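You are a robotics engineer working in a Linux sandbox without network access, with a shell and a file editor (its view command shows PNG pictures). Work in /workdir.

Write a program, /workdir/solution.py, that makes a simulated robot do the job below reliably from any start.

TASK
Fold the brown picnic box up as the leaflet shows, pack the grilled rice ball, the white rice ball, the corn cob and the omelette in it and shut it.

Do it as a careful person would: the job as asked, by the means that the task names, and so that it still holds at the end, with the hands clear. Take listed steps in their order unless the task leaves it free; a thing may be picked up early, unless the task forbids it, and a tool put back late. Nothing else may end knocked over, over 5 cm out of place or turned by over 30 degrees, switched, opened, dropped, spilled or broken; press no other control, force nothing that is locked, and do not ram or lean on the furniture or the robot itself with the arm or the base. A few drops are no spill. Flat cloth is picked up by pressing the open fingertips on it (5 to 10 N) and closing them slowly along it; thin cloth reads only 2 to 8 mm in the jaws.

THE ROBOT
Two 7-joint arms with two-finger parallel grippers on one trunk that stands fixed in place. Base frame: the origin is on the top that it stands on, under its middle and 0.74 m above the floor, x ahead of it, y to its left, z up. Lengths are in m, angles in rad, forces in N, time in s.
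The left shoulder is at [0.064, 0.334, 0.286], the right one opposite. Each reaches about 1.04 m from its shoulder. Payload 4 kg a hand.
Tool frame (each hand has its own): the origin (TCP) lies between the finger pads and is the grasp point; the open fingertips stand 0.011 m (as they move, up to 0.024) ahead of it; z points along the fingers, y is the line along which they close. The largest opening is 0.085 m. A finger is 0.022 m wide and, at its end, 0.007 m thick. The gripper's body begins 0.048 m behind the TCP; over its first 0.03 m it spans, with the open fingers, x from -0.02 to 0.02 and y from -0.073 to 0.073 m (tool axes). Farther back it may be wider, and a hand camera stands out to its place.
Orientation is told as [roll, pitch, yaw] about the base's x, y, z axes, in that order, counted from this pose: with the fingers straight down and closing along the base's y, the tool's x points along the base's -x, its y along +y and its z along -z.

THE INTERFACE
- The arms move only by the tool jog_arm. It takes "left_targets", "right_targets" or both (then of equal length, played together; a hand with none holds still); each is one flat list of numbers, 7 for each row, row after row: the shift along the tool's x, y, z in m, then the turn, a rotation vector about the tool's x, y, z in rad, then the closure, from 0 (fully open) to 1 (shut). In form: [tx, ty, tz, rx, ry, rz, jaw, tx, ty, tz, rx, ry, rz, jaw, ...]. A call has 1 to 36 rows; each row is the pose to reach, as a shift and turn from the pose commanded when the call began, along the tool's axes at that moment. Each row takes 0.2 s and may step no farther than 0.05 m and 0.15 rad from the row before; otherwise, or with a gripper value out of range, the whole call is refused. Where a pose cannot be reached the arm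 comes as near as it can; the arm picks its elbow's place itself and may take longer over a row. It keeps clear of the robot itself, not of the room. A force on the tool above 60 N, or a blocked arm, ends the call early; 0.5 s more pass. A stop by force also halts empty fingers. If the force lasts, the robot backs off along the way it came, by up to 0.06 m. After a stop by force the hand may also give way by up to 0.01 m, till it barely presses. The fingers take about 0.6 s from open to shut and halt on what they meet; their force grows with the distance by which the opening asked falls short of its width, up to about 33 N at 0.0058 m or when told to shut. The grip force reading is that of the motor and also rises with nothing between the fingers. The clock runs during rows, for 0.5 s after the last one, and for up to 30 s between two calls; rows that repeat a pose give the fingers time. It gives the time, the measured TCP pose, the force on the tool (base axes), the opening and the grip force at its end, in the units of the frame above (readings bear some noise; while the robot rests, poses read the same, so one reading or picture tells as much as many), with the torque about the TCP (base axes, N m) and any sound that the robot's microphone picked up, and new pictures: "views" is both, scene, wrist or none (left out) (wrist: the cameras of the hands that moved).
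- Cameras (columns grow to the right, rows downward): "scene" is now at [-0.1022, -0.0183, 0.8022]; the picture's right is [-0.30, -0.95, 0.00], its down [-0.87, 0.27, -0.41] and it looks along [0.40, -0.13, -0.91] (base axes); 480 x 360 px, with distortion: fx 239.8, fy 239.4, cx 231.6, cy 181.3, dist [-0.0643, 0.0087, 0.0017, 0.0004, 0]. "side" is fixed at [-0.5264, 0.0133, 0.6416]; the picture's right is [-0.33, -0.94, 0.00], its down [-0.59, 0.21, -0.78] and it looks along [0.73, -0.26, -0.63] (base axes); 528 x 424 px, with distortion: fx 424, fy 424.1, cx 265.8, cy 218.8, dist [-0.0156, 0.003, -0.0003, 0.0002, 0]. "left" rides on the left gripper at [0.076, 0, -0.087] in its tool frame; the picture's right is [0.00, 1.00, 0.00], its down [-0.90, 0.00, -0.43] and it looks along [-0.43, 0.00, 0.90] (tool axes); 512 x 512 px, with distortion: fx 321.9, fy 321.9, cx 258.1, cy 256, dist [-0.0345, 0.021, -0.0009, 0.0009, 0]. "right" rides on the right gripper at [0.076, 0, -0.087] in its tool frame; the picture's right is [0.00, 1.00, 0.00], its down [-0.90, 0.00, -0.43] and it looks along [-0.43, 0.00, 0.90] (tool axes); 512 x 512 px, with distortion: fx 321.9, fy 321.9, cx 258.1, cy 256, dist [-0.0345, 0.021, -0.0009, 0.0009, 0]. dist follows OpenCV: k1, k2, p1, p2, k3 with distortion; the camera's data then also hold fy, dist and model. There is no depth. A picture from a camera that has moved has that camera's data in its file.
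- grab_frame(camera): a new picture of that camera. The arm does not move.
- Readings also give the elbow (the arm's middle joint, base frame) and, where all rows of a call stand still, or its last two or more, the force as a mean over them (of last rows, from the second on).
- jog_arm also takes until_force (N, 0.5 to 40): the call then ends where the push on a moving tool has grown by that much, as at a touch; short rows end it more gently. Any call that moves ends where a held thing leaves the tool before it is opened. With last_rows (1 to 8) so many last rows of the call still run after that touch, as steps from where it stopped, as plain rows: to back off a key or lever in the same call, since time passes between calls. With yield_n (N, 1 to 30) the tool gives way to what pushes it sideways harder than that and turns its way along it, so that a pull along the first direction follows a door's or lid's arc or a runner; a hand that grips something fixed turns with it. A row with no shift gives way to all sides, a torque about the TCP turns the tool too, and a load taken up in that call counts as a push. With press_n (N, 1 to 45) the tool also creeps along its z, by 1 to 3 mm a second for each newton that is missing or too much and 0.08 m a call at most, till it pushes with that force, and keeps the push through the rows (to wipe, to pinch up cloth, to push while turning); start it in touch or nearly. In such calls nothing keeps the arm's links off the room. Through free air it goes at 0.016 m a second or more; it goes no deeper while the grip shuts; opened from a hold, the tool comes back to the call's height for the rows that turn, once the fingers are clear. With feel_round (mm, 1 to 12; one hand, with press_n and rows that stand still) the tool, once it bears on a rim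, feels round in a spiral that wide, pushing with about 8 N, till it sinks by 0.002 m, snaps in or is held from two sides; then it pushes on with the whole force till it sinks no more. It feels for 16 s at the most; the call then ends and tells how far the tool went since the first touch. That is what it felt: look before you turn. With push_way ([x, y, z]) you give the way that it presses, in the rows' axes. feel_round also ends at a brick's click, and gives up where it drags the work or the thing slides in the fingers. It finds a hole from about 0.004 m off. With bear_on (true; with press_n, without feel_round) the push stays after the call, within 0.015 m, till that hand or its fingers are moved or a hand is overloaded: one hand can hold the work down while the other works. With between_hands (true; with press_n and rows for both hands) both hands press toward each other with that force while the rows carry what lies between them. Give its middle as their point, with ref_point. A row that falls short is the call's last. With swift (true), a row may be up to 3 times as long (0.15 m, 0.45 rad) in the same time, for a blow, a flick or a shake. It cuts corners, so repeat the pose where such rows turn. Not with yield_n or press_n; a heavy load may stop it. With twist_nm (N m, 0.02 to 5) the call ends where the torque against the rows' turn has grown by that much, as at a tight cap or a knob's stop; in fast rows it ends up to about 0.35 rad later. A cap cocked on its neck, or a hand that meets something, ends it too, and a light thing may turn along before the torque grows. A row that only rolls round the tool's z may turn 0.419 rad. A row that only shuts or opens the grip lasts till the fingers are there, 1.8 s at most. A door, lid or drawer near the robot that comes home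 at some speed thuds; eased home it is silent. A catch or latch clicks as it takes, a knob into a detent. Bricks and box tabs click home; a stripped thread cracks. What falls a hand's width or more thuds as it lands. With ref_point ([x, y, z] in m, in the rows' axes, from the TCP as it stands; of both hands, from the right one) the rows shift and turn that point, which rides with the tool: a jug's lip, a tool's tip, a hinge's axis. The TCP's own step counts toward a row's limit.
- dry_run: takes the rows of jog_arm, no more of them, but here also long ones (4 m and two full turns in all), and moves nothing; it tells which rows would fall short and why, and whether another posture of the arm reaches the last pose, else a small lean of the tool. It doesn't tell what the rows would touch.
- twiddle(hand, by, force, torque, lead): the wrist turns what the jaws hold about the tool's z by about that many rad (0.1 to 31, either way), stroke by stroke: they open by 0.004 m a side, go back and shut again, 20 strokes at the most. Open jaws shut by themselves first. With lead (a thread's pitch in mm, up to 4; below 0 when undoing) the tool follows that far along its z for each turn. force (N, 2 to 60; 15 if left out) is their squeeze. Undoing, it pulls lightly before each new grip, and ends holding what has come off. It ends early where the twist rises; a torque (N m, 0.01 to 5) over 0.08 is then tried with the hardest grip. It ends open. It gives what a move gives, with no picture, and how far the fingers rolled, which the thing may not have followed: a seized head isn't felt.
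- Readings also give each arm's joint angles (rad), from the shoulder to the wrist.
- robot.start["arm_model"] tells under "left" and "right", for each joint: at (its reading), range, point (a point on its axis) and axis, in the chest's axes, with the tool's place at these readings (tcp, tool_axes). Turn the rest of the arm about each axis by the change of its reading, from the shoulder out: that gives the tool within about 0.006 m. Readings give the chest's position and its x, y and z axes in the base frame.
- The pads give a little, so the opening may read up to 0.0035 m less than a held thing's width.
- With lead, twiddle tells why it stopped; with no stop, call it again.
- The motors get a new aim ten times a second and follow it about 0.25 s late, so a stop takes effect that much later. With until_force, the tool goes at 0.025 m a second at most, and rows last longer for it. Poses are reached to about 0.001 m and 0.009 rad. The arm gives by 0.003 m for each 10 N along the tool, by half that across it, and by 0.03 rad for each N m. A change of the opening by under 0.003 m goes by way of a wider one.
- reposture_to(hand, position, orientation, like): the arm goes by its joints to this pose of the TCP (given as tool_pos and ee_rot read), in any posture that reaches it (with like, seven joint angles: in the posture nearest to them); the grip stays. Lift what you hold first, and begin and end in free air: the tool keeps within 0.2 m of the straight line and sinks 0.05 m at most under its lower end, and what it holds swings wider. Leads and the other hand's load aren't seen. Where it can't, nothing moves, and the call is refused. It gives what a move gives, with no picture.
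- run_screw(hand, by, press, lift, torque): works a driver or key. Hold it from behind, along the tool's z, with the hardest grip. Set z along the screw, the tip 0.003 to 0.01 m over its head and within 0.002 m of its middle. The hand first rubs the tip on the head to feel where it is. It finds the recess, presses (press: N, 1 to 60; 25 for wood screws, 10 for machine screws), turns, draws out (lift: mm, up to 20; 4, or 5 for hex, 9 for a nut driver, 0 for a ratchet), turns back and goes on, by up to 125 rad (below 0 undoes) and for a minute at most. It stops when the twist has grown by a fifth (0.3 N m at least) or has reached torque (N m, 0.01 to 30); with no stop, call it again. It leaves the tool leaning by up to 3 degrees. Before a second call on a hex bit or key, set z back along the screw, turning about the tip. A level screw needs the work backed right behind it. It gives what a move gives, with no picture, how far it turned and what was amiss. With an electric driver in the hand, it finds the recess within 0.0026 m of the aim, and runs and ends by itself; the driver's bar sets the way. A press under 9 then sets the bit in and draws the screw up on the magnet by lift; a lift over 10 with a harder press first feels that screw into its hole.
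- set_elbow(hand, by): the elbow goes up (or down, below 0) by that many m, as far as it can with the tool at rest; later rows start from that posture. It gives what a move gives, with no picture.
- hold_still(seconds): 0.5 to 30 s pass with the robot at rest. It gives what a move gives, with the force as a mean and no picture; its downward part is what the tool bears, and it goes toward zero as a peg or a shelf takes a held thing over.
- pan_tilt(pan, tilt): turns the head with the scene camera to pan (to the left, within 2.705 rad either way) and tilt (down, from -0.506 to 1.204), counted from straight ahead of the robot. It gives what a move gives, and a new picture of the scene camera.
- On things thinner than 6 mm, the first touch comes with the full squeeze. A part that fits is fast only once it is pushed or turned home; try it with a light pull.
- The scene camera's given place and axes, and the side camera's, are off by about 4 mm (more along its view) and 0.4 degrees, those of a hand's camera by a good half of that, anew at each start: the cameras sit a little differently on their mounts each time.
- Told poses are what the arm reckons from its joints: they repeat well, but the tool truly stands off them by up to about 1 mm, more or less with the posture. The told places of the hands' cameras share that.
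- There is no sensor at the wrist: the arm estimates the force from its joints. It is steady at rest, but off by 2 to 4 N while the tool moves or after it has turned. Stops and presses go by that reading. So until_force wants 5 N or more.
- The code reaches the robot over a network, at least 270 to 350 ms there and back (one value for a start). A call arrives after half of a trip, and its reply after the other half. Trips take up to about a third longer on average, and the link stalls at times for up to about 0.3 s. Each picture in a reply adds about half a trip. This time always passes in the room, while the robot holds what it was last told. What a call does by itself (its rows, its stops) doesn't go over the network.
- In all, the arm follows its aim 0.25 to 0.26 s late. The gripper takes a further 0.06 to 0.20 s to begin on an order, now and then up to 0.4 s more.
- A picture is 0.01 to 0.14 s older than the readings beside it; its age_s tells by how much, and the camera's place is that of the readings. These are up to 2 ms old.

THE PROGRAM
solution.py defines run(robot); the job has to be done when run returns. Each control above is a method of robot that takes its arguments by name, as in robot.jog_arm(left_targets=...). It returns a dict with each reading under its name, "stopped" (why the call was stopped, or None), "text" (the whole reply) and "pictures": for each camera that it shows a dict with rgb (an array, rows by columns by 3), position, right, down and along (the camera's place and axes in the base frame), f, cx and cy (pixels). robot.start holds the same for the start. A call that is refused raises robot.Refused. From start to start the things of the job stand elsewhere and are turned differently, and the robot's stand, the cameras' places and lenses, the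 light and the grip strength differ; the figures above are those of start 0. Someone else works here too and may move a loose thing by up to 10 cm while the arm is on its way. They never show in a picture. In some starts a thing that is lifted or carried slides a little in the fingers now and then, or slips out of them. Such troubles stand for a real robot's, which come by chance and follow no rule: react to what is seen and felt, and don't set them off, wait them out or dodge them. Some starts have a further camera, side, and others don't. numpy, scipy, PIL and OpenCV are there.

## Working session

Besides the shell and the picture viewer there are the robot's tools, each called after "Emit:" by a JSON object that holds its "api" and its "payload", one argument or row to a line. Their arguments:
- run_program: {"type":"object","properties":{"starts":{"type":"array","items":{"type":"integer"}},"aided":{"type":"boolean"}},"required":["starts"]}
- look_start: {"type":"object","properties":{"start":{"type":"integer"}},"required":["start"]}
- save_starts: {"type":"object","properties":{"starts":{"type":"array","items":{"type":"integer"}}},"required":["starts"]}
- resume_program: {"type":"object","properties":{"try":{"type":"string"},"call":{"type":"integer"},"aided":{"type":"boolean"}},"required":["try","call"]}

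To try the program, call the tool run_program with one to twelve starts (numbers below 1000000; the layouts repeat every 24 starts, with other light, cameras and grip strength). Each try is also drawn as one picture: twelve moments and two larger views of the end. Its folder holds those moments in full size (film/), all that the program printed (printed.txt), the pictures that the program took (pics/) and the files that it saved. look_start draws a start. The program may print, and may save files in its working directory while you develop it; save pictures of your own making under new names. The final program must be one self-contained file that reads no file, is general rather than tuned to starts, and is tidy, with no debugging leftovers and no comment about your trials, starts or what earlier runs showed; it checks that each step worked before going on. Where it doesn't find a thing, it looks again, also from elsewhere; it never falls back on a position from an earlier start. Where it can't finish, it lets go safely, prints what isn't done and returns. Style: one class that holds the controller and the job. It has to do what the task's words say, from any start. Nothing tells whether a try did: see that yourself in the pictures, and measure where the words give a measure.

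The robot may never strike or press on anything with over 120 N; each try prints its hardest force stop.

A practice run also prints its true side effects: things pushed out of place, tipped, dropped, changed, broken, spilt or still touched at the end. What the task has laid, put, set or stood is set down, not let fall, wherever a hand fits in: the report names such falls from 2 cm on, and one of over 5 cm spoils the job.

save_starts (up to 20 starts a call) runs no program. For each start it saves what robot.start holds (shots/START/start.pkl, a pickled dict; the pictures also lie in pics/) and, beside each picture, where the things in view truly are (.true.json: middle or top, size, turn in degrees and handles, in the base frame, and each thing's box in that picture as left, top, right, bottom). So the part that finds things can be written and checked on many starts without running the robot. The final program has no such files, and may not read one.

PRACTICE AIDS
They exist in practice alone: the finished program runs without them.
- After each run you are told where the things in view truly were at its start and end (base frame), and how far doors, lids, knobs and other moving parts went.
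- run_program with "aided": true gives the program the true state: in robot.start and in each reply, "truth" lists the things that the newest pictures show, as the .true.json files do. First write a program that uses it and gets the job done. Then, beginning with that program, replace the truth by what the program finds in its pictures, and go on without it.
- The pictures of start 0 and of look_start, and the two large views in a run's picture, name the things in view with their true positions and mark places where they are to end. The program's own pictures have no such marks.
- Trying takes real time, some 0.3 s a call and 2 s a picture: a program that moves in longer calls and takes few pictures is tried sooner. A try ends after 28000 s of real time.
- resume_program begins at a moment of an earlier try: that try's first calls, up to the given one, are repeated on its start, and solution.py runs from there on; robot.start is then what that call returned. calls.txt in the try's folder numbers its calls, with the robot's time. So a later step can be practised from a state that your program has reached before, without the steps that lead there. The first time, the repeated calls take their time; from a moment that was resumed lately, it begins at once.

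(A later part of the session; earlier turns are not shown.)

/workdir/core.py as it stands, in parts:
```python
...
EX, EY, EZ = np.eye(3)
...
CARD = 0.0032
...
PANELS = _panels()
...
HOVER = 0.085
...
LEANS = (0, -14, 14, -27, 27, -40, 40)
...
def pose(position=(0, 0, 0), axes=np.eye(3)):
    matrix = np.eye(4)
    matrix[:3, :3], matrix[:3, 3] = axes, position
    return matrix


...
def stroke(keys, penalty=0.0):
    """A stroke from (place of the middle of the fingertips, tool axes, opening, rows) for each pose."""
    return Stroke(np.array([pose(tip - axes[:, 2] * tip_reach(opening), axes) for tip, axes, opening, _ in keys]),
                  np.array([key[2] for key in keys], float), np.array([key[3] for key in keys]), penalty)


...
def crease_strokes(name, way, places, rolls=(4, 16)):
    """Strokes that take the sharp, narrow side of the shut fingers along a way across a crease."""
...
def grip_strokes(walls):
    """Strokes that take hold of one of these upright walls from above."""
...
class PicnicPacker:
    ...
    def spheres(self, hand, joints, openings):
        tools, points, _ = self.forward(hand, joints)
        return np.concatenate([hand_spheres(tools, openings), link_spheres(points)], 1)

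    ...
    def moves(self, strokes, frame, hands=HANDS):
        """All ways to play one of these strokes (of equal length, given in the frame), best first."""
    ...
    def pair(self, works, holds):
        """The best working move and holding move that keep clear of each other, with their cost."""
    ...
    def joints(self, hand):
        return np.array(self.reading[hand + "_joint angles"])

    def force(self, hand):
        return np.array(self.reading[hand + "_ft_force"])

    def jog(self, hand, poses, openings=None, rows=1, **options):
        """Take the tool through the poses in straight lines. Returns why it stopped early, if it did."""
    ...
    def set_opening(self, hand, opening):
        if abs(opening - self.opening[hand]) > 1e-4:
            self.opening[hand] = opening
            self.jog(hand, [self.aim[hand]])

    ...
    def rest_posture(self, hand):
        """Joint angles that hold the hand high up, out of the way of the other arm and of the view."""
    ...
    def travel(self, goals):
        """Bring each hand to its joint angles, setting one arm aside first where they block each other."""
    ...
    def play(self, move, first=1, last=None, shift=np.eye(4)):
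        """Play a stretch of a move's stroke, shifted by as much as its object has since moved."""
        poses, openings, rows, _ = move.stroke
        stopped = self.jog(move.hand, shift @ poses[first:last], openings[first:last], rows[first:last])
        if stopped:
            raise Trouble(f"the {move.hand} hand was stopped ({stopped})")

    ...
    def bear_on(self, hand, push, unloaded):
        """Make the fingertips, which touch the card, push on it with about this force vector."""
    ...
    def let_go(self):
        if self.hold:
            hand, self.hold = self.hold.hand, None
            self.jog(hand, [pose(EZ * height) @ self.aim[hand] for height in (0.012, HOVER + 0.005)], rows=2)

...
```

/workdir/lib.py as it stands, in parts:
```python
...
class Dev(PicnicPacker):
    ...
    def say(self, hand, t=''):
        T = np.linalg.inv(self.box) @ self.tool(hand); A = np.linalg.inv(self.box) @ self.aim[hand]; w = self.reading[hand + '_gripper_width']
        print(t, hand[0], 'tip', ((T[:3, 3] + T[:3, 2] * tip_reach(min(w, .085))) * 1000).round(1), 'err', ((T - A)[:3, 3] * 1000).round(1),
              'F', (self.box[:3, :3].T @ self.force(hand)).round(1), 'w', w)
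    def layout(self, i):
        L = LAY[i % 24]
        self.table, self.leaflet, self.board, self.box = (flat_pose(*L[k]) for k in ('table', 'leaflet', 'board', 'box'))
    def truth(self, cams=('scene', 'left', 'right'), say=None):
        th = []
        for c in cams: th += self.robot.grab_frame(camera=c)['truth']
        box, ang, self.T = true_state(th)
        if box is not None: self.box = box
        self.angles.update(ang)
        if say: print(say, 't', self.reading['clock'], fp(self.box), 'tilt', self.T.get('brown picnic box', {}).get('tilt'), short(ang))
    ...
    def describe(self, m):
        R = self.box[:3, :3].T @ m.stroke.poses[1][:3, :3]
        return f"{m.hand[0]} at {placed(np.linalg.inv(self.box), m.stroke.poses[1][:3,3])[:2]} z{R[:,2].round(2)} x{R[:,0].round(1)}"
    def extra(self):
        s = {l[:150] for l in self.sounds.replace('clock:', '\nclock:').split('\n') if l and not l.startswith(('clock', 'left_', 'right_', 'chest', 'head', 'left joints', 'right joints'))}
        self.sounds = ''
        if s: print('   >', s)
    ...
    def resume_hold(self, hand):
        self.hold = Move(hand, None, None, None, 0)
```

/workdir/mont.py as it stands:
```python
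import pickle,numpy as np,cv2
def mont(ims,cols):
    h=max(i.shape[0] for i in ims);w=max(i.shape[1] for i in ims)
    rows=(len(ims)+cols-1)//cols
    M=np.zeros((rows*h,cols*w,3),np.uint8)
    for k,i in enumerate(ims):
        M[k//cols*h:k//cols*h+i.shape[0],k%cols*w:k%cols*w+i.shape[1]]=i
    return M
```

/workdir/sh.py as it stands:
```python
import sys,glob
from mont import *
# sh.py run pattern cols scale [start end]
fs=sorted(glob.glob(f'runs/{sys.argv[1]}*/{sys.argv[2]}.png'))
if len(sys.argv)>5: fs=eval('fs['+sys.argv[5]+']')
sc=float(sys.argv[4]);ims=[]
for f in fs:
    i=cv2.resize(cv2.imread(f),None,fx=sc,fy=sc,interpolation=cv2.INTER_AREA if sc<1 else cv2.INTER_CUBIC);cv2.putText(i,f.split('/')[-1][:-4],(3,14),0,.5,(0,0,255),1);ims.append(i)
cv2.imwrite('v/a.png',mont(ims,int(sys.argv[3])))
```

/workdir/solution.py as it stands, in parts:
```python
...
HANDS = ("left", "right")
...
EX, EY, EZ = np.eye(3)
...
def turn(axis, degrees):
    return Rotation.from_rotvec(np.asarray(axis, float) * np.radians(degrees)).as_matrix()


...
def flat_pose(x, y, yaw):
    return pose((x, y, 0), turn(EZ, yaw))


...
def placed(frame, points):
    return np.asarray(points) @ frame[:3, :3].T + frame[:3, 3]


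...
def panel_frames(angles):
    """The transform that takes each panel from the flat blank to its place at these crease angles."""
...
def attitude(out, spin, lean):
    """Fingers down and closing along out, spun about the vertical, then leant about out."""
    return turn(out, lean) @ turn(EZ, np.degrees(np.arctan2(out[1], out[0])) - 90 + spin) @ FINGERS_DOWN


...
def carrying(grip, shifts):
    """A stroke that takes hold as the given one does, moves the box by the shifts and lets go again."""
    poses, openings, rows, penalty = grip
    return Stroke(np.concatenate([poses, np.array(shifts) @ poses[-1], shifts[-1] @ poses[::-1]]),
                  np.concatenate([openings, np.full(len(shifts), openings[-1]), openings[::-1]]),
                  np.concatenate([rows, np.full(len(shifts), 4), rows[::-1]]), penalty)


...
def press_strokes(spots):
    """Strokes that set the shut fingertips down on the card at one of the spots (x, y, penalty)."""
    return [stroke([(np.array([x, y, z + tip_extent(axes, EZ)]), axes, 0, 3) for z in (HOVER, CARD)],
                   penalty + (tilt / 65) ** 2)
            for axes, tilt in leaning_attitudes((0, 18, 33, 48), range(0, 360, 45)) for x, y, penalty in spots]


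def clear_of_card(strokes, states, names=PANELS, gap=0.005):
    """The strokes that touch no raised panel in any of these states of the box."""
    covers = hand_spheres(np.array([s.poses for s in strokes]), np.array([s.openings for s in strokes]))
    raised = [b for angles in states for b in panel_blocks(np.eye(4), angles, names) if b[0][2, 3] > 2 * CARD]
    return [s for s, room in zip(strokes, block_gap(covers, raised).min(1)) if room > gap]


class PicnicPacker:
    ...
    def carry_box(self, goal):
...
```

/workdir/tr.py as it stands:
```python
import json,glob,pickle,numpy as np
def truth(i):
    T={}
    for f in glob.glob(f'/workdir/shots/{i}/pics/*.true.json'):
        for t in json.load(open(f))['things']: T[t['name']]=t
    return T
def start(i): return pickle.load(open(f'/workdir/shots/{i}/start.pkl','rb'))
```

```bash
cd /workdir
tail -2 runs/032_start5/calls.txt; grep -n hold_still runs/032_start5/calls.txt
cat > e8.py <<'E'


def lid_point(back, lid, r, off=0):
    "u (outward from back crease), z of a point on the lid's outer face"
    b, t = np.radians(back), np.radians(back+lid)
    return np.array([.0509*np.cos(b)+r*np.cos(t)+(CARD/2+off)*np.sin(t), CARD/2+.0509*np.sin(b)+r*np.sin(t)-(CARD/2+off)*np.cos(t)])
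def lid_way():
    L=.2155
    way=[(L+.012,HOVER,1),(L+.012,.005,1),(L+.008,-.001,2),(L-.008,-.001,4)]
    way+=[(*(lid_point(b,l,.157)-[0,drop]),4) for b,l,drop in ((5,3,.002),(14,8,.003),(25,12,.005),(38,15,.008),(52,16,.012),(70,16,.014),(90,16,.014),(90,35,.008),(90,50,.004))]
    way+=[(*lid_point(90,l,.15),4) for l in (65,75,82,90)]
    return way
def run(robot):
    d = Dev(robot); d.layout(5)
    d.angles.update({n: 90 for n in PANELS if n not in ('back','lid')})
    d.truth(); d.resume_hold('right')
    works=crease_strokes('back',lid_way(),(0,),(4,))
    holds=grip_strokes(['front'])
    cost,work,hold=d.pair([m._replace(spheres=m.spheres[:11]) for m in d.moves(works,d.box)],d.moves(holds,d.box))
    print(d.describe(work),d.describe(hold))
    d.let_go()
    for m in (hold,work): d.set_opening(m.hand,m.stroke.openings[0])
    d.travel({hold.hand:hold.joints[0],work.hand:work.joints[0]})
    d.play(hold); d.stepwise=3
    d.play(work,last=11)
    d.set_opening(hold.hand,.04); d.jog(hold.hand,[hold.stroke.poses[0]])
    d.travel({hold.hand:d.rest_posture(hold.hand)})
    d.stepwise=1; d.play(work,first=11); d.extra()
    h=work.hand
    for k in range(3):
        d.jog(h,[pose(-EZ*.003)@d.aim[h]],rows=2); d.truth(('scene',),say='press'); d.say(h); d.extra()
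    robot.hold_still(seconds=8)
    for k in range(3):
        d.jog(h,[pose(EZ*.015)@d.aim[h]],rows=3); d.truth(('scene',),say='up')
E
./mk e8.py
```

```text
264 520.6 s grab_frame
265 521.1 s grab_frame
22:22 61.0 s hold_still
39:39 104.7 s hold_still
224:224 418.5 s hold_still
243:243 469.8 s hold_still
261:261 516.9 s hold_still
```

Emit:
{"api": "resume_program", "payload": {
  "try": "032_start5",
  "call": 265,
  "aided": true
}}

```text
start 5: the program crashed; ended at 523 s after 3 calls; force stops 0; side effects: picnic lid is still touched; picture: runs/033_start5/film.png
truly, at the start (base frame, m): brown picnic box middle [0.32, -0.366, 0.002], turned 67.0 degrees; grilled rice ball middle [0.591, -0.538, 0.025], turned 5.0 degrees; brown picnic box inside top [0.318, -0.365, 0.003], turned 67.0 degrees; white rice ball middle [0.662, -0.392, 0.025], turned -33.0 degrees; corn cob middle [0.626, -0.469, 0.026], turned -25.0 degrees; omelette middle [0.693, -0.322, 0.023], turned -19.0 degrees; leaflet middle [0.484, -0.069, 0.133], turned -47.0 degrees; brown picnic box inner wall middle [0.476, -0.431, 0.002], turned to -0.0 degrees (shut 90.0, open 0.0); brown picnic box wall top middle [0.45, -0.42, 0.002], turned to -0.0 degrees (shut 90.0, open 0.0); brown picnic box left front ear middle [0.38, -0.513, 0.002], turned to -0.0 degrees (shut 90.0, open 0.0); brown picnic box front wall middle [0.423, -0.409, 0.002], turned to -0.0 degrees (shut 90.0, open 0.0); pale serving board middle [0.642, -0.433, 0.006], turned -25.0 degrees; brown picnic box left side middle [0.276, -0.469, 0.002], turned to 0.0 degrees (shut 90.0, open 0.0); brown picnic box right front ear middle [0.467, -0.306, 0.002], turned to -0.0 degrees (shut 90.0, open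 0.0); brown picnic box right side middle [0.363, -0.262, 0.002], turned to 0.0 degrees (shut 90.0, open 0.0); brown picnic box left back ear middle [0.173, -0.426, 0.002], turned to 0.0 degrees (shut 90.0, open 0.0)
truly, at the end (base frame, m): brown picnic box middle [0.351, -0.392, 0.002], turned 27.0 degrees; grilled rice ball middle [0.591, -0.538, 0.025], turned 5.0 degrees; brown picnic box inside top [0.35, -0.391, 0.003], turned 27.0 degrees; white rice ball middle [0.662, -0.392, 0.025], turned -33.0 degrees; corn cob middle [0.626, -0.469, 0.026], turned -25.0 degrees; omelette middle [0.693, -0.322, 0.023], turned -19.0 degrees; brown picnic box back wall middle [0.3, -0.292, 0.001], turned to -0.2 degrees (shut 90.0, open 0.0); brown picnic box lid middle [0.252, -0.197, 0.001], turned to 0.3 degrees (shut 90.0, open 0.0); brown picnic box right back ear middle [0.365, -0.292, 0.027], turned to 89.7 degrees (shut 90.0, open 0.0); brown picnic box left back ear middle [0.262, -0.344, 0.026], turned to 90.0 degrees (shut 90.0, open 0.0); brown picnic box lid flap middle [0.217, -0.128, 0.022], turned to 103.3 degrees (shut 90.0, open 0.0); brown picnic box right lid wing middle [0.319, -0.158, 0.021], turned to 102.8 degrees (shut 90.0, open 0.0); brown picnic box left lid wing middle [0.181, -0.229, 0.021], turned to 103.2 degrees (shut 90.0, open 0.0); brown picnic box right side middle [0.428, -0.353, 0.027], turned to 90.1 degrees (shut 90.0, open 0.0); brown picnic box left side middle [0.274, -0.431, 0.027], turned to 91.3 degrees (shut 90.0, open 0.0); brown picnic box inner wall middle [0.387, -0.463, 0.027], turned to 89.1 degrees (shut 90.0, open 0.0)
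truly, parts that move: brown picnic box inner wall turns from 90 (shut) to 0 (open) degrees: -0 at the start, -0 to 99.3 on the way, 89.1 at the end; brown picnic box wall top turns from 90 (shut) to 0 (open) degrees: -0 at the start, -0 to 90.1 on the way, 90.1 at the end; brown picnic box left front ear turns from 90 (shut) to 0 (open) degrees: -0 at the start, -0 to 89.6 on the way, 89.6 at the end; brown picnic box front wall turns from 90 (shut) to 0 (open) degrees: -0 at the start, -0 to 89.5 on the way, 89.4 at the end; brown picnic box left side turns from 90 (shut) to 0 (open) degrees: 0 at the start, 0 to 91.4 on the way, 91.3 at the end; brown picnic box right front ear turns from 90 (shut) to 0 (open) degrees: -0 at the start, -0 to -0 on the way, -0 at the end; brown picnic box right side turns from 90 (shut) to 0 (open) degrees: 0 at the start, 0 to 90.1 on the way, 90.1 at the end; brown picnic box left back ear turns from 90 (shut) to 0 (open) degrees: 0 at the start, 0 to 90.2 on the way, 90 at the end
Traceback (most recent call last):
  File "solution.py", line 843, in run
    cost,work,hold=d.pair([m._replace(spheres=m.spheres[:11]) for m in d.moves(works,d.box)],d.moves(holds,d.box))
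    ^^^^^^^^^^^^^^
TypeError: cannot unpack non-iterable NoneType object
```

```bash
cd /workdir; cat t1.py | head -30; cat > t3.py <<'E'
exec(open('solution.py').read())
from tr import start
class R: start=start(5); Refused=Exception
d=Dev(R); d.layout(5); d.box=flat_pose(.351,-.392,27)
d.angles.update({n: 90 for n in PANELS if n not in ('back','lid')})
for b in [(.351,-.392,27),(.38,-.39,20),(.38,-.42,10),(.36,-.39,45),(.4,-.4,30)]:
    d.box=flat_pose(*b)
    W=d.moves(crease_strokes('back',lid_way(),(0,),(4,)),d.box); H=d.moves(grip_strokes(['front']),d.box)
    P=d.moves(press_strokes([(0,-.083,0)]),d.box@pose((0,0,.051)))
    print(b,[sum(m.hand==h for m in L) for L in (W,H,P) for h in HANDS],[ (d.pair([m._replace(spheres=m.spheres[:k]) for m in W],X) or [None])[0] for k in (8,9,10,11,12) for X in (H,P)])
E
python3 t3.py
```

```text
from lib import *
from tr import start
import sys
class Fake: 
    def __init__(s,i): s.start=start(i)
STEPS=['right side','left side','right front ear','left front ear','right back ear','left back ear','front','right wing','left wing','flap']
if __name__=='__main__':
  d=Dev(Fake(0));ang={};PL=[]
  for n in STEPS:
    w,h,ang=d.fold_plan(n,ang);PL.append((w,h))
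  print([(len(w),len(h)) for w,h in PL])
  for i in range(24):
    d=Dev(Fake(i));d.layout(i);t=time.time();out=[]
    for w,h in PL:
        W=d.moves(w,d.box);b=W and d.pair(W,d.moves(h[:400],d.box))
        out.append(f'{b[1].hand[0]}{b[0]:.1f}' if b else ' -- ' if W else ' xx ')
    print(i,*out,round(time.time()-t,1))
(0.351, -0.392, 27) [0, 34, 0, 189, 150, 1337] [None, np.float64(1.2028862370236961), None, np.float64(1.5021200079760828), None, None, None, None, None, None]
(0.38, -0.39, 20) [0, 28, 0, 188, 185, 1321] [None, np.float64(0.8570040886296224), None, np.float64(1.1557509117652862), None, None, None, None, None, None]
(0.38, -0.42, 10) [0, 23, 0, 186, 76, 1278] [None, None, None, None, None, None, None, None, None, None]
(0.36, -0.39, 45) [0, 27, 0, 204, 186, 1280] [None, np.float64(1.0660529008364423), None, np.float64(1.0660529008364423), None, np.float64(1.1133878823697771), None, None, None, None]
(0.4, -0.4, 30) [0, 29, 0, 193, 148, 1288] [None, np.float64(1.1057658541237534), None, np.float64(1.405153420018629), None, None, None, None, None, None]
```

```bash
cd /workdir; cat > t3.py <<'E'
exec(open('solution.py').read())
from tr import start
class R: start=start(5); Refused=Exception
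d=Dev(R); d.layout(5); d.box=flat_pose(.351,-.392,27)
d.angles.update({n: 90 for n in PANELS if n not in ('back','lid')})
for b in [(.351,-.392,27)]:
    d.box=flat_pose(*b)
    W=d.moves(crease_strokes('back',lid_way(),(0,),(4,)),d.box); H=d.moves(grip_strokes(['front','right side','left side']),d.box)
    P=d.moves(press_strokes([(x,-.083,0) for x in (-.07,.07)]),d.box@pose((0,0,.051)))
    print(b,[sum(m.hand==h for m in L) for L in (W,H,P) for h in HANDS],[ (d.pair([m._replace(spheres=m.spheres[:k]) for m in W],X) or [None])[0] for k in (10,11,12,13) for X in (H,P)])
E
python3 t3.py
```

```text
(0.351, -0.392, 27) [0, 34, 142, 513, 375, 2552] [None, np.float64(0.8679730346180383), None, np.float64(1.0977284371945122), None, None, None, None]
```

```bash
cd /workdir; python3 -c "
from tr import *
T=truth(5)
for t in (T.values() if isinstance(T,dict) else T):
    if 'picnic' not in t['name'] or 'inside' in t['name']: print(t)
"
cat > e8.py <<'E'


def lid_point(back, lid, r, off=0):
    "u (outward from back crease), z of a point on the lid's outer face"
    b, t = np.radians(back), np.radians(back+lid)
    return np.array([.0509*np.cos(b)+r*np.cos(t)+(CARD/2+off)*np.sin(t), CARD/2+.0509*np.sin(b)+r*np.sin(t)-(CARD/2+off)*np.cos(t)])
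def lid_way():
    L=.2155
    way=[(L+.012,HOVER,1),(L+.012,.005,1),(L+.008,-.001,2),(L-.008,-.001,4)]
    way+=[(*(lid_point(b,l,.157)-[0,drop]),4) for b,l,drop in ((5,3,.002),(14,8,.003),(25,12,.005),(38,15,.008),(52,16,.012),(70,16,.014),(90,16,.014),(90,35,.008),(90,50,.004))]
    way+=[(*lid_point(90,l,.15),4) for l in (65,75,82,90)]
    return way
def run(robot):
    d = Dev(robot); d.layout(5)
    d.angles.update({n: 90 for n in PANELS if n not in ('back','lid')})
    d.truth(); d.resume_hold('right')
    works=crease_strokes('back',lid_way(),(0,),(4,))
    P=d.moves(press_strokes([(x,-.083,0) for x in (-.07,.07)]),d.box@pose((0,0,.051)))
    cost,work,hold=d.pair([m._replace(spheres=m.spheres[:11]) for m in d.moves(works,d.box)],P)
    print(d.describe(work),d.describe(hold))
    d.let_go()
    for m in (hold,work): d.set_opening(m.hand,m.stroke.openings[0])
    d.travel({hold.hand:hold.joints[0],work.hand:work.joints[0]})
    f0=d.force(hold.hand); d.play(hold); d.hold=hold; d.bear_on(hold.hand,-EZ*25,f0); d.stepwise=3
    d.play(work,last=11)
    d.let_go()
    d.travel({hold.hand:d.rest_posture(hold.hand)})
    d.stepwise=1; d.play(work,first=11); d.extra()
    h=work.hand
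    for k in range(3):
        d.jog(h,[pose(-EZ*.003)@d.aim[h]],rows=2); d.truth(('scene',),say='press'); d.say(h); d.extra()
    robot.hold_still(seconds=8)
    for k in range(3):
        d.jog(h,[pose(EZ*.015)@d.aim[h]],rows=3); d.truth(('scene',),say='up')
E
./mk e8.py
```

```text
{'name': 'grilled rice ball', 'centre': [0.591, -0.538, 0.025], 'size': [0.055, 0.05, 0.026], 'yaw': 5.0, 'tilt': 0, 'foot_top_z': [0.012, 0.038]}
{'name': 'brown picnic box inside', 'top': [0.318, -0.365, 0.003], 'size': [0.146, 0.136], 'yaw': 67.0}
{'name': 'white rice ball', 'centre': [0.662, -0.392, 0.025], 'size': [0.055, 0.05, 0.026], 'yaw': -33.0, 'tilt': 0, 'foot_top_z': [0.012, 0.039], 'box': [-2, 241, 42, 282]}
{'name': 'corn cob', 'centre': [0.626, -0.469, 0.026], 'size': [0.047, 0.047, 0.027], 'yaw': -25.0, 'tilt': 0, 'foot_top_z': [0.012, 0.039]}
{'name': 'omelette', 'centre': [0.693, -0.322, 0.023], 'size': [0.052, 0.034, 0.022], 'yaw': -19.0, 'tilt': 0, 'foot_top_z': [0.012, 0.034], 'box': [61, 265, 83, 304]}
{'name': 'leaflet', 'centre': [0.484, -0.069, 0.133], 'size': [0.42, 0.193, 0.265], 'yaw': -47.0, 'tilt': 0, 'foot_top_z': [0.0, 0.265], 'box': [84, -7, 521, 402]}
{'name': 'pale serving board', 'centre': [0.642, -0.433, 0.006], 'size': [0.1, 0.32, 0.012], 'yaw': -25.0, 'tilt': 0, 'foot_top_z': [0.0, 0.012], 'box': [-2, 213, 83, 310]}
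```

Emit:
{"api": "resume_program", "payload": {
  "try": "032_start5",
  "call": 265,
  "aided": true
}}

```text
start 5: the program ran to its end; ended at 638 s after 94 calls; force stops 0; side effects: none; picture: runs/034_start5/film.png
truly, at the start (base frame, m): brown picnic box middle [0.32, -0.366, 0.002], turned 67.0 degrees; grilled rice ball middle [0.591, -0.538, 0.025], turned 5.0 degrees; brown picnic box inside top [0.318, -0.365, 0.003], turned 67.0 degrees; white rice ball middle [0.662, -0.392, 0.025], turned -33.0 degrees; corn cob middle [0.626, -0.469, 0.026], turned -25.0 degrees; omelette middle [0.693, -0.322, 0.023], turned -19.0 degrees; leaflet middle [0.484, -0.069, 0.133], turned -47.0 degrees; brown picnic box inner wall middle [0.476, -0.431, 0.002], turned to -0.0 degrees (shut 90.0, open 0.0); brown picnic box wall top middle [0.45, -0.42, 0.002], turned to -0.0 degrees (shut 90.0, open 0.0); brown picnic box left front ear middle [0.38, -0.513, 0.002], turned to -0.0 degrees (shut 90.0, open 0.0); brown picnic box front wall middle [0.423, -0.409, 0.002], turned to -0.0 degrees (shut 90.0, open 0.0); pale serving board middle [0.642, -0.433, 0.006], turned -25.0 degrees; brown picnic box left side middle [0.276, -0.469, 0.002], turned to 0.0 degrees (shut 90.0, open 0.0); brown picnic box right front ear middle [0.467, -0.306, 0.002], turned to -0.0 degrees (shut 90.0, open 0.0); brown picnic box right side middle [0.363, -0.262, 0.002], turned to 0.0 degrees (shut 90.0, open 0.0); brown picnic box left back ear middle [0.173, -0.426, 0.002], turned to 0.0 degrees (shut 90.0, open 0.0)
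truly, at the end (base frame, m): brown picnic box middle [0.381, -0.419, 0.002], turned 34.0 degrees; grilled rice ball middle [0.591, -0.538, 0.025], turned 5.0 degrees; brown picnic box inside top [0.38, -0.418, 0.003], turned 34.0 degrees; white rice ball middle [0.662, -0.392, 0.025], turned -33.0 degrees; corn cob middle [0.626, -0.469, 0.026], turned -25.0 degrees; omelette middle [0.693, -0.322, 0.023], turned -19.0 degrees; brown picnic box wall top middle [0.427, -0.489, 0.053], turned to 90.6 degrees (shut 90.0, open 0.0); brown picnic box inner wall middle [0.425, -0.486, 0.027], turned to 88.6 degrees (shut 90.0, open 0.0); brown picnic box left side middle [0.309, -0.467, 0.027], turned to 91.3 degrees (shut 90.0, open 0.0); brown picnic box front wall middle [0.429, -0.492, 0.027], turned to 89.5 degrees (shut 90.0, open 0.0); brown picnic box right side middle [0.453, -0.371, 0.027], turned to 89.2 degrees (shut 90.0, open 0.0); brown picnic box left back ear middle [0.286, -0.382, 0.026], turned to 89.7 degrees (shut 90.0, open 0.0); brown picnic box right back ear middle [0.382, -0.318, 0.027], turned to 89.4 degrees (shut 90.0, open 0.0); brown picnic box back wall middle [0.318, -0.326, 0.002], turned to -0.0 degrees (shut 90.0, open 0.0); tissue box lid middle [0.208, 0.648, 0.438], turned 140.0 degrees; wooden tissue box middle [0.208, 0.648, 0.409], turned 140.0 degrees
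truly, parts that move: brown picnic box inner wall turns from 90 (shut) to 0 (open) degrees: -0 at the start, -0 to 89.1 on the way, 88.6 at the end; brown picnic box wall top turns from 90 (shut) to 0 (open) degrees: -0 at the start, -0 to 90.6 on the way, 90.6 at the end; brown picnic box left front ear turns from 90 (shut) to 0 (open) degrees: -0 at the start, -0 to -0 on the way, -0 at the end; brown picnic box front wall turns from 90 (shut) to 0 (open) degrees: -0 at the start, -0 to 89.5 on the way, 89.5 at the end; brown picnic box left side turns from 90 (shut) to 0 (open) degrees: 0 at the start, 0 to 91.3 on the way, 91.3 at the end; brown picnic box right front ear turns from 90 (shut) to 0 (open) degrees: -0 at the start, -0 to 89.6 on the way, 89.6 at the end; brown picnic box right side turns from 90 (shut) to 0 (open) degrees: 0 at the start, 0 to 90.1 on the way, 89.2 at the end; brown picnic box left back ear turns from 90 (shut) to 0 (open) degrees: 0 at the start, 0 to 90 on the way, 89.7 at the end
r at [-0.     0.323] z[-0.    0.07 -1.  ] x[-0.  -1.  -0.1] l at [ 0.077 -0.072] z[-0.27 -0.47 -0.84] x[ 0.1 -0.9  0.5]
  bear [0.6 2.3 5.4]
  bear [-0.8  2.4 12.2]
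  bear [-1.2 -2.6 16.3]
  bear [-1.6  2.2 19. ]
3 [  1. 313.   0.] F [ 3. 10.  3.] w 0.0 (355.0,-394.5,27.4) 
4 [  1. 311.  25.] F [4. 4. 0.] w 0.0 (356.6,-396.1,27.7) lid=4
5 [  2. 301.  69.] F [4. 5. 0.] w 0.0 (356.5,-397.0,28.0) lid=11
6 [ 24. 307. 113.] F [ 5. -1.  0.] w 0.0 (380.5,-419.5,34.0) 
7 [ 19. 270. 150.] F [ 4. -0.  1.] w 0.0 (380.5,-419.4,34.0) 
8 [ 14. 227. 176.] F [ 4. -0.  1.] w 0.0 (380.5,-419.4,34.0) 
9 [  6. 166. 192.] F [ 4. -1.  1.] w 0.0 (380.5,-419.4,34.0) 
10 [ -2.  94. 191.] F [5. 1. 1.] w 0.0 (380.5,-419.4,34.0) 
11 [ -8.  47. 175.] F [ 5. -0.  1.] w 0.0 (380.5,-419.4,34.0) 
12 [-12.  18. 151.] F [4. 1. 2.] w 0.0 (380.5,-419.4,34.0) 
13 [-14.   1. 118.] F [ 5. -0.  2.] w 0.0 (380.5,-419.4,34.0) 
14 [-15.  -7.  93.] F [ 5. -0.  1.] w 0.0 (380.5,-419.4,34.0) 
15 [-16. -11.  76.] F [4. 0. 3.] w 0.0 (380.5,-419.4,34.0) 
16 [-16. -13.  55.] F [ 5. -2.  2.] w 0.0 (380.5,-419.4,34.0) 
press t 619.2 (380.5,-419.4,34.0) tilt 0 front=90 inner=89 lbe=90 ls=91 ridge=91 rbe=89 rs=89
 r tip [-15.5 -12.9  52.2] err [ 0.1 -0.   0.4] F [ 3.9 -1.8  1.6] w 0.0
press t 621.0 (380.5,-419.4,34.0) tilt 0 front=90 inner=89 lbe=90 ls=91 ridge=91 rbe=89 rs=89
 r tip [-15.5 -12.7  48.8] err [ 0.1  0.1 -0. ] F [ 4.3 -1.3  1.5] w 0.0
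press t 622.8 (380.5,-419.4,34.0) tilt 0 front=90 inner=89 lbe=90 ls=91 ridge=91 rbe=89 rs=89
 r tip [-15.8 -13.1  45.7] err [-0.2 -0.2 -0.1] F [ 4.6 -0.9  2. ] w 0.0
up t 633.7 (380.5,-419.4,34.0) tilt 0 front=90 inner=89 lbe=90 ls=91 ridge=91 rbe=89 rs=89
up t 635.7 (380.5,-419.4,34.0) tilt 0 front=90 inner=89 lbe=90 ls=91 ridge=91 rbe=89 rs=89
up t 637.7 (380.5,-419.4,34.0) tilt 0 front=90 inner=89 lbe=90 ls=91 ridge=91 rbe=89 rs=89
```

```bash
cd /workdir; ls runs/034_start5/pics | grep png | tail -60 | head -18 | tr '\n' ' '; python3 sh.py 034 'pics/*' 3 .8 '-48:-39'
```

```text
313_right.png 314_scene.png 315_left.png 316_right.png 336_scene.png 337_right.png 338_left.png 340_scene.png 341_right.png 342_left.png 344_scene.png 345_right.png 346_left.png 348_scene.png 349_right.png 350_left.png 352_scene.png 353_right.png 
```

View /workdir/v/a.png

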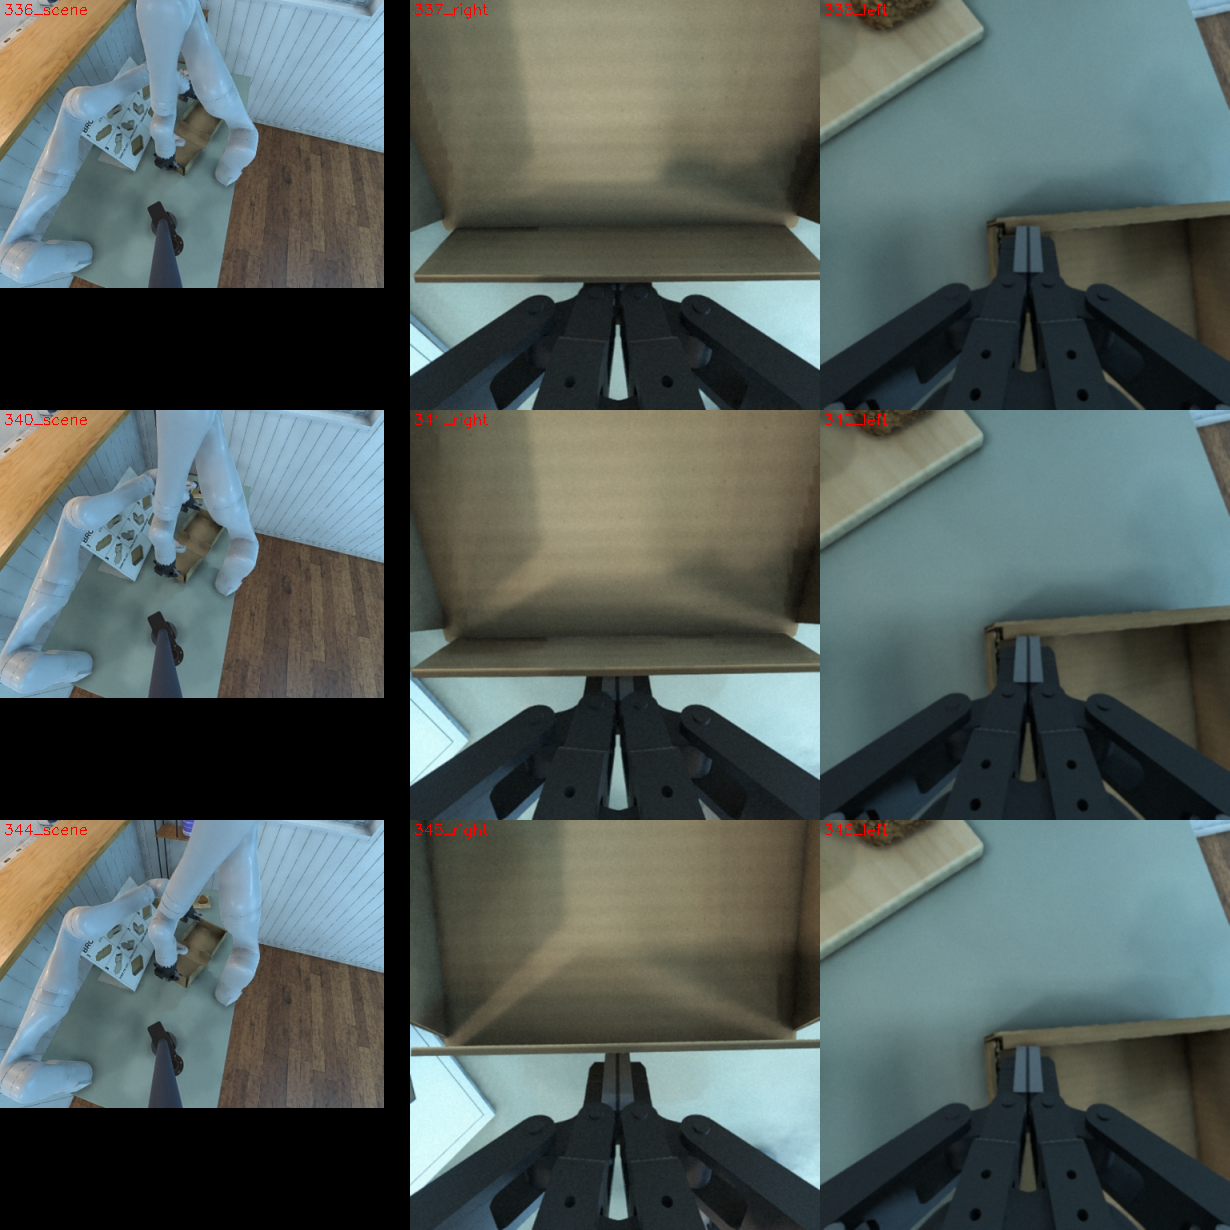

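```bash
cd /workdir; python3 - <<'E'
s=open('e8.py').read()
s=s.replace("P=d.moves(press_strokes([(x,-.083,0) for x in (-.07,.07)]),d.box@pose((0,0,.051)))","P=d.moves(clear_of_card(press_strokes([(x,y,4*abs(x)) for x in (-.03,0,.03) for y in (-.04,-.01,.02)]),[d.angles,{**d.angles,'back':90,'lid':16}]),d.box)")
s=s.replace('-EZ*25','-EZ*35')
open('e8.py','w').write(s)
E
./mk e8.py
cat > t3.py <<'E'
exec(open('solution.py').read())
from tr import start
class R: start=start(5); Refused=Exception
d=Dev(R); d.layout(5); d.box=flat_pose(.351,-.392,27)
d.angles.update({n: 90 for n in PANELS if n not in ('back','lid')})
for b in [(.351,-.392,27)]:
    d.box=flat_pose(*b)
    W=d.moves(crease_strokes('back',lid_way(),(0,),(4,)),d.box); H=d.moves(grip_strokes(['front','right side','left side']),d.box)
    P=d.moves(clear_of_card(press_strokes([(x,y,4*abs(x)) for x in (-.03,0,.03) for y in (-.04,-.01,.02)]),[d.angles,{**d.angles,'back':90,'lid':16}]),d.box)
    print(b,[sum(m.hand==h for m in L) for L in (W,H,P) for h in HANDS],[ (d.pair([m._replace(spheres=m.spheres[:k]) for m in W],X) or [None])[0] for k in (9,10,11,12,13) for X in (P,)])
E
python3 t3.py
```

```text
(0.351, -0.392, 27) [0, 34, 142, 513, 0, 37] [None, None, None, None, None]
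```

```bash
cd /workdir; cat > t3.py <<'E'
exec(open('solution.py').read())
from tr import start
class R: start=start(5); Refused=Exception
d=Dev(R); d.layout(5)
d.angles.update({n: 90 for n in PANELS if n not in ('back','lid')})
w=crease_strokes('back',lid_way(),(0,),(4,)); p=clear_of_card(press_strokes([(x,y,4*abs(x)) for x in (-.03,0,.03) for y in (-.04,-.01,.02)]),[d.angles,{**d.angles,'back':90,'lid':16}]); print(len(p))
res=[]
for b in itertools.product((.28,.33,.38),(-.42,-.36,-.3),(0,15,30,45,60)):
    d.box=flat_pose(*b)
    W=d.moves(w,d.box)
    if not W: continue
    P=d.moves(p,d.box)
    r=d.pair([m._replace(spheres=m.spheres[:11]) for m in W],P)
    if r: res.append((round(r[0],2),b,r[1].hand))
print(sorted(res)[:12])
E
python3 t3.py
```

```text
8
[(np.float64(0.61), (0.33, -0.3, 60), 'left'), (np.float64(0.84), (0.28, -0.3, 60), 'left'), (np.float64(0.96), (0.38, -0.3, 60), 'left'), (np.float64(1.21), (0.33, -0.36, 60), 'left'), (np.float64(1.21), (0.33, -0.3, 45), 'left'), (np.float64(1.52), (0.28, -0.36, 60), 'left'), (np.float64(1.6), (0.38, -0.36, 60), 'left')]
```

```bash
cd /workdir; python3 - <<'E'
s=open('e8.py').read()
a=s.index("    works=crease_strokes"); b=s.index("    d.travel({hold.hand:d.rest")
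s=s[:a]+'''    d.carry_box((.36,-.37,58)); d.truth(say='carried')
    works=crease_strokes('back',lid_way(),(0,),(4,))
    P=d.moves(grip_strokes(['front']),d.box@pose((0,.0034,0)))
    cost,work,hold=d.pair([m._replace(spheres=m.spheres[:11]) for m in d.moves(works,d.box)],P)
    print(d.describe(work),d.describe(hold))
    for m in (hold,work): d.set_opening(m.hand,m.stroke.openings[0])
    d.travel({hold.hand:hold.joints[0],work.hand:work.joints[0]})
    d.play(hold); d.stepwise=3
    d.play(work,last=11)
    d.set_opening(hold.hand,.04); d.jog(hold.hand,[hold.stroke.poses[0]])
'''+s[b:]
open('e8.py','w').write(s)
E
./mk e8.py
cat > t3.py <<'E'
exec(open('solution.py').read())
from tr import start
class R: start=start(5); Refused=Exception
d=Dev(R); d.layout(5)
w=crease_strokes('back',lid_way(),(0,),(4,))
for b in [(.36,-.37,58),(.33,-.33,60),(.36,-.35,50)]:
    d.box=flat_pose(*b)
    W=d.moves(w,d.box); P=d.moves(grip_strokes(['front']),d.box@pose((0,.0034,0)))
    r=d.pair([m._replace(spheres=m.spheres[:11]) for m in W],P)
    print(b, r and (round(r[0],2),r[1].hand), placed(d.box,[[-.085,.3,0],[-.085,.2,0]]))
E
python3 t3.py
```

```text
(0.36, -0.37, 58) None [[ 0.061 -0.283  0.   ]
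 [ 0.145 -0.336  0.   ]]
(0.33, -0.33, 60) (np.float64(0.54), 'left') [[ 0.028 -0.254  0.   ]
 [ 0.114 -0.304  0.   ]]
(0.36, -0.35, 50) None [[ 0.076 -0.222  0.   ]
 [ 0.152 -0.287  0.   ]]
```

```bash
cd /workdir; sed -i 's/(.36,-.37,58)/(.335,-.32,59)/' e8.py t3.py; ./mk e8.py; python3 t3.py | head -2
```

```text
(0.335, -0.32, 59) (np.float64(0.55), 'left') [[ 0.034 -0.238  0.   ]
 [ 0.12  -0.29   0.   ]]
```

Emit:
{"api": "resume_program", "payload": {
  "try": "032_start5",
  "call": 265,
  "aided": true
}}

```text
start 5: the program ran to its end; ended at 649 s after 96 calls; force stops 0; side effects: none; picture: runs/035_start5/film.png
truly, at the start (base frame, m): brown picnic box middle [0.32, -0.366, 0.002], turned 67.0 degrees; grilled rice ball middle [0.591, -0.538, 0.025], turned 5.0 degrees; brown picnic box inside top [0.318, -0.365, 0.003], turned 67.0 degrees; white rice ball middle [0.662, -0.392, 0.025], turned -33.0 degrees; corn cob middle [0.626, -0.469, 0.026], turned -25.0 degrees; omelette middle [0.693, -0.322, 0.023], turned -19.0 degrees; leaflet middle [0.484, -0.069, 0.133], turned -47.0 degrees; brown picnic box inner wall middle [0.476, -0.431, 0.002], turned to -0.0 degrees (shut 90.0, open 0.0); brown picnic box wall top middle [0.45, -0.42, 0.002], turned to -0.0 degrees (shut 90.0, open 0.0); brown picnic box left front ear middle [0.38, -0.513, 0.002], turned to -0.0 degrees (shut 90.0, open 0.0); brown picnic box front wall middle [0.423, -0.409, 0.002], turned to -0.0 degrees (shut 90.0, open 0.0); pale serving board middle [0.642, -0.433, 0.006], turned -25.0 degrees; brown picnic box left side middle [0.276, -0.469, 0.002], turned to 0.0 degrees (shut 90.0, open 0.0); brown picnic box right front ear middle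 [0.467, -0.306, 0.002], turned to -0.0 degrees (shut 90.0, open 0.0); brown picnic box right side middle [0.363, -0.262, 0.002], turned to 0.0 degrees (shut 90.0, open 0.0); brown picnic box left back ear middle [0.173, -0.426, 0.002], turned to 0.0 degrees (shut 90.0, open 0.0)
truly, at the end (base frame, m): brown picnic box middle [0.333, -0.319, 0.002], turned 59.0 degrees; grilled rice ball middle [0.591, -0.538, 0.025], turned 5.0 degrees; brown picnic box inside top [0.331, -0.318, 0.003], turned 59.0 degrees; white rice ball middle [0.662, -0.392, 0.025], turned -33.0 degrees; corn cob middle [0.626, -0.469, 0.026], turned -25.0 degrees; omelette middle [0.693, -0.322, 0.023], turned -19.0 degrees; brown picnic box wall top middle [0.405, -0.362, 0.053], turned to 89.5 degrees (shut 90.0, open 0.0); brown picnic box inner wall middle [0.401, -0.36, 0.027], turned to 89.7 degrees (shut 90.0, open 0.0); brown picnic box front wall middle [0.408, -0.364, 0.027], turned to 89.5 degrees (shut 90.0, open 0.0); brown picnic box right side middle [0.378, -0.245, 0.028], turned to 90.1 degrees (shut 90.0, open 0.0); brown picnic box left side middle [0.289, -0.393, 0.028], turned to 91.3 degrees (shut 90.0, open 0.0); brown picnic box right back ear middle [0.291, -0.226, 0.028], turned to 89.7 degrees (shut 90.0, open 0.0); brown picnic box left back ear middle [0.232, -0.325, 0.027], turned to 90.0 degrees (shut 90.0, open 0.0); brown picnic box back wall middle [0.237, -0.261, 0.002], turned to -1.2 degrees (shut 90.0, open 0.0); leaflet middle [0.484, -0.069, 0.133], turned -47.0 degrees; brown picnic box lid middle [0.147, -0.207, 0.02], turned to 13.9 degrees (shut 90.0, open 0.0)
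truly, parts that move: brown picnic box inner wall turns from 90 (shut) to 0 (open) degrees: -0 at the start, -0 to 90.4 on the way, 89.7 at the end; brown picnic box wall top turns from 90 (shut) to 0 (open) degrees: -0 at the start, -0 to 90.3 on the way, 89.5 at the end; brown picnic box left front ear turns from 90 (shut) to 0 (open) degrees: -0 at the start, -0 to 89.6 on the way, 89.6 at the end; brown picnic box front wall turns from 90 (shut) to 0 (open) degrees: -0 at the start, -0 to 90 on the way, 89.5 at the end; brown picnic box left side turns from 90 (shut) to 0 (open) degrees: 0 at the start, 0 to 91.3 on the way, 91.3 at the end; brown picnic box right front ear turns from 90 (shut) to 0 (open) degrees: -0 at the start, -0 to 89.6 on the way, 89.6 at the end; brown picnic box right side turns from 90 (shut) to 0 (open) degrees: 0 at the start, 0 to 90.1 on the way, 90.1 at the end; brown picnic box left back ear turns from 90 (shut) to 0 (open) degrees: 0 at the start, 0 to 90 on the way, 90 at the end
carried t 551.1 (333.2,-319.0,59.0) tilt 0 front=89 inner=89 lbe=90 ls=91 ridge=90 rbe=90 rfe=90 rs=90 rw=103
l at [0.011 0.324] z[-0.45  0.06 -0.89] x[-0.  -1.  -0.1] r at [-0.045 -0.083] z[ 0.  0. -1.] x[-1.  0.  0.]
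3 [  0. 313.   3.] F [4. 1. 5.] w 0.0 (335.9,-320.6,59.0) 
4 [  1. 311.  25.] F [ 3. -0. -1.] w 0.0 (336.0,-320.7,59.0) lid=4
5 [  0. 301.  70.] F [4. 0. 2.] w 0.0 (336.2,-320.8,58.9) lid=12
6 [  1. 275. 114.] F [ 5. -2.  1.] w 0.0 (335.4,-320.6,59.2) lid=30
7 [ -0. 234. 152.] F [ 3. -5.  1.] w 0.0 (333.3,-319.1,58.9) lid=48
8 [  1. 189. 177.] F [ 2. -6. -0.] w 0.0 (332.8,-318.9,59.1) lid=14
9 [  0. 127. 195.] F [ 3. -5. -0.] w 0.0 (332.8,-318.9,59.0) 
10 [  1.  56. 192.] F [ 4. -7. -1.] w 0.0 (332.8,-318.9,59.0) 
11 [  0.   9. 177.] F [ 4. -7. -0.] w 0.0 (333.0,-318.8,59.1) 
12 [ -0. -21. 153.] F [ 4. -6. -1.] w 0.0 (333.0,-318.9,59.0) 
13 [ -0. -38. 120.] F [ 3. -7.  1.] w 0.0 (333.0,-318.9,59.0) 
14 [  0. -47.  95.] F [ 3. -7. -0.] w 0.0 (333.0,-318.9,59.0) 
15 [  1. -51.  78.] F [ 4. -6. -0.] w 0.0 (333.0,-318.9,59.0) 
16 [  0. -53.  57.] F [ 4. -6.  0.] w 0.0 (333.0,-318.9,59.0) 
press t 629.8 (333.0,-318.9,59.1) tilt 0 back=-1 front=90 inner=90 lbe=90 ls=91 lid=14 ridge=90 rbe=90 rs=90
 l tip [ -0.1 -52.9  53.3] err [-0.  -0.2 -0.4] F [ 2.7 -7.4  1. ] w 0.0
press t 631.6 (333.0,-318.9,59.1) tilt 0 back=-1 front=90 inner=90 lbe=90 ls=91 lid=14 ridge=90 rbe=90 rs=90
 l tip [ -0.1 -52.9  50.6] err [-0.  -0.2 -0.1] F [ 2.1 -7.2  0.2] w 0.0
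press t 633.4 (333.0,-318.9,59.1) tilt 0 back=-1 front=90 inner=90 lbe=90 ls=91 lid=14 ridge=90 rbe=90 rs=90
 l tip [ -0.1 -52.7  47.8] err [ 0.  -0.1  0.1] F [ 4.8 -6.5 -0.7] w 0.0
up t 644.2 (333.0,-318.9,59.1) tilt 0 back=-1 front=90 inner=90 lbe=90 ls=91 lid=14 ridge=90 rbe=90 rs=90
up t 646.4 (333.0,-318.9,59.1) tilt 0 back=-1 front=90 inner=90 lbe=90 ls=91 lid=14 ridge=90 rbe=90 rs=90
up t 648.4 (333.0,-318.9,59.1) tilt 0 back=-1 front=90 inner=90 lbe=90 ls=91 lid=14 ridge=90 rbe=90 rs=90
```

```bash
cd /workdir
grep -n '551.1' runs/035_start5/calls.txt
cat > e8.py <<'E'


def lid_point(back, lid, r, off=0):
    "u (outward from back crease), z of a point on the lid's outer face"
    b, t = np.radians(back), np.radians(back+lid)
    return np.array([.0509*np.cos(b)+r*np.cos(t)+(CARD/2+off)*np.sin(t), CARD/2+.0509*np.sin(b)+r*np.sin(t)-(CARD/2+off)*np.cos(t)])
def raise_strokes():
    out=[]
    shifts=[panel_frames({'back':b,'lid':l})['lid'] for b,l in ((0,0),(15,0),(30,-2),(45,-4),(60,-6),(75,-8),(89,-8),(75,-5),(60,0))]
    for name,y,spin,lean,roll in itertools.product(('left wing','right wing'),(.205,.235),(0,180),(25,40,52),(0,12)):
        w=PANELS[name]; tilt=turn(np.cross(w.out,EZ),roll)
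        axes=tilt@attitude(EX,spin,-lean)
        spot=np.array([w.hinge[0]-.005*w.out[0],y,.032])+axes[:,2]*.014
        g=stroke([(spot+EZ*z,axes,o,3) for z,o in ((.06,.04),(0,.04),(0,0))],(lean-40)**2/900+(12-roll)/100)
        out.append(carrying(g,shifts))
    return out
def run(robot):
    d = Dev(robot); d.layout(5)
    d.angles.update({n: 90 for n in PANELS if n not in ('back','lid')})
    d.truth()
    P=d.moves(grip_strokes(['front','left side','right side']),d.box)
    cost,work,hold=d.pair(d.moves(raise_strokes(),d.box),P)
    print(d.describe(work),d.describe(hold))
    for m in (hold,work): d.set_opening(m.hand,m.stroke.openings[0])
    d.travel({hold.hand:hold.joints[0],work.hand:work.joints[0]})
    d.play(hold); d.stepwise=3
    d.play(work,last=10); robot.hold_still(seconds=8)
    d.stepwise=1; d.play(work,first=10); d.extra()
    d.truth(say='end')
E
./mk e8.py
cat > t3.py <<'E'
exec(open('solution.py').read())
from tr import start
class R: start=start(5); Refused=Exception
d=Dev(R); d.layout(5)
w=raise_strokes(); print(w[0].poses[[0,9],:3,2])
for b in [(.333,-.319,59),(.351,-.392,27)]:
    d.box=flat_pose(*b)
    W=d.moves(w,d.box); P=d.moves(grip_strokes(['front','left side','right side']),d.box)
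    r=d.pair(W,P)
    print(b,len(W), r and (round(r[0],2),d.describe(r[1]),d.describe(r[2])))
E
python3 t3.py
```

```text
278:278 551.1 s jog_arm
[[ 0.    -0.423 -0.906]
 [ 0.     0.829 -0.559]]
(0.333, -0.319, 59) 2 None
(0.351, -0.392, 27) 76 None
```

```bash
cd /workdir; python3 - <<'E'
s=open('e8.py').read()
a=s.index("def raise_strokes"); b=s.index("def run(")
s=s[:a]+'''def raise_strokes():
    out=[]
    for x,spin,lean,roll in itertools.product((0,-.03,.03),(0,180),LEANS,(0,13)):
        tilt=turn(EX,roll); axes=tilt@attitude(EY,spin,lean)
        grip=np.array([x,.0866,.0016])+tilt@(EZ*.032)+axes[:,2]*.014
        def at(b,r=.217): return grip+turn(EX,b)@(EY*r)
        keys=[(at(0,.214)+EZ*z,axes,o,3) for z,o in ((.06,.04),(0,.04),(0,0))]
        keys+=[(at(b),axes,0,3) for b in (12,25,38,50,63,75,88,70,52)]
        keys+=[(at(52)+EZ*z,axes,.085,3) for z in (0,.06)]
        out.append(stroke(keys,(lean/45)**2+(13-roll)/100))
    return out
'''+s[b:]
open('e8.py','w').write(s)
E
./mk e8.py; python3 t3.py
```

```text
[[ 0.  0. -1.]
 [ 0.  0. -1.]]
(0.333, -0.319, 59) 222 (np.float64(0.3), 'l at [0.032 0.292] z[-0.24  0.22 -0.95] x[-1.  -0.1  0.2]', 'r at [-0.045 -0.087] z[ 0.  0. -1.] x[-1. -0.  0.]')
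(0.351, -0.392, 27) 194 (np.float64(1.01), 'l at [-0.026  0.301] z[-0.45 -0.   -0.89] x[-0.9  0.   0.5]', 'r at [-0.045 -0.087] z[ 0.  0. -1.] x[-1. -0.  0.]')
```

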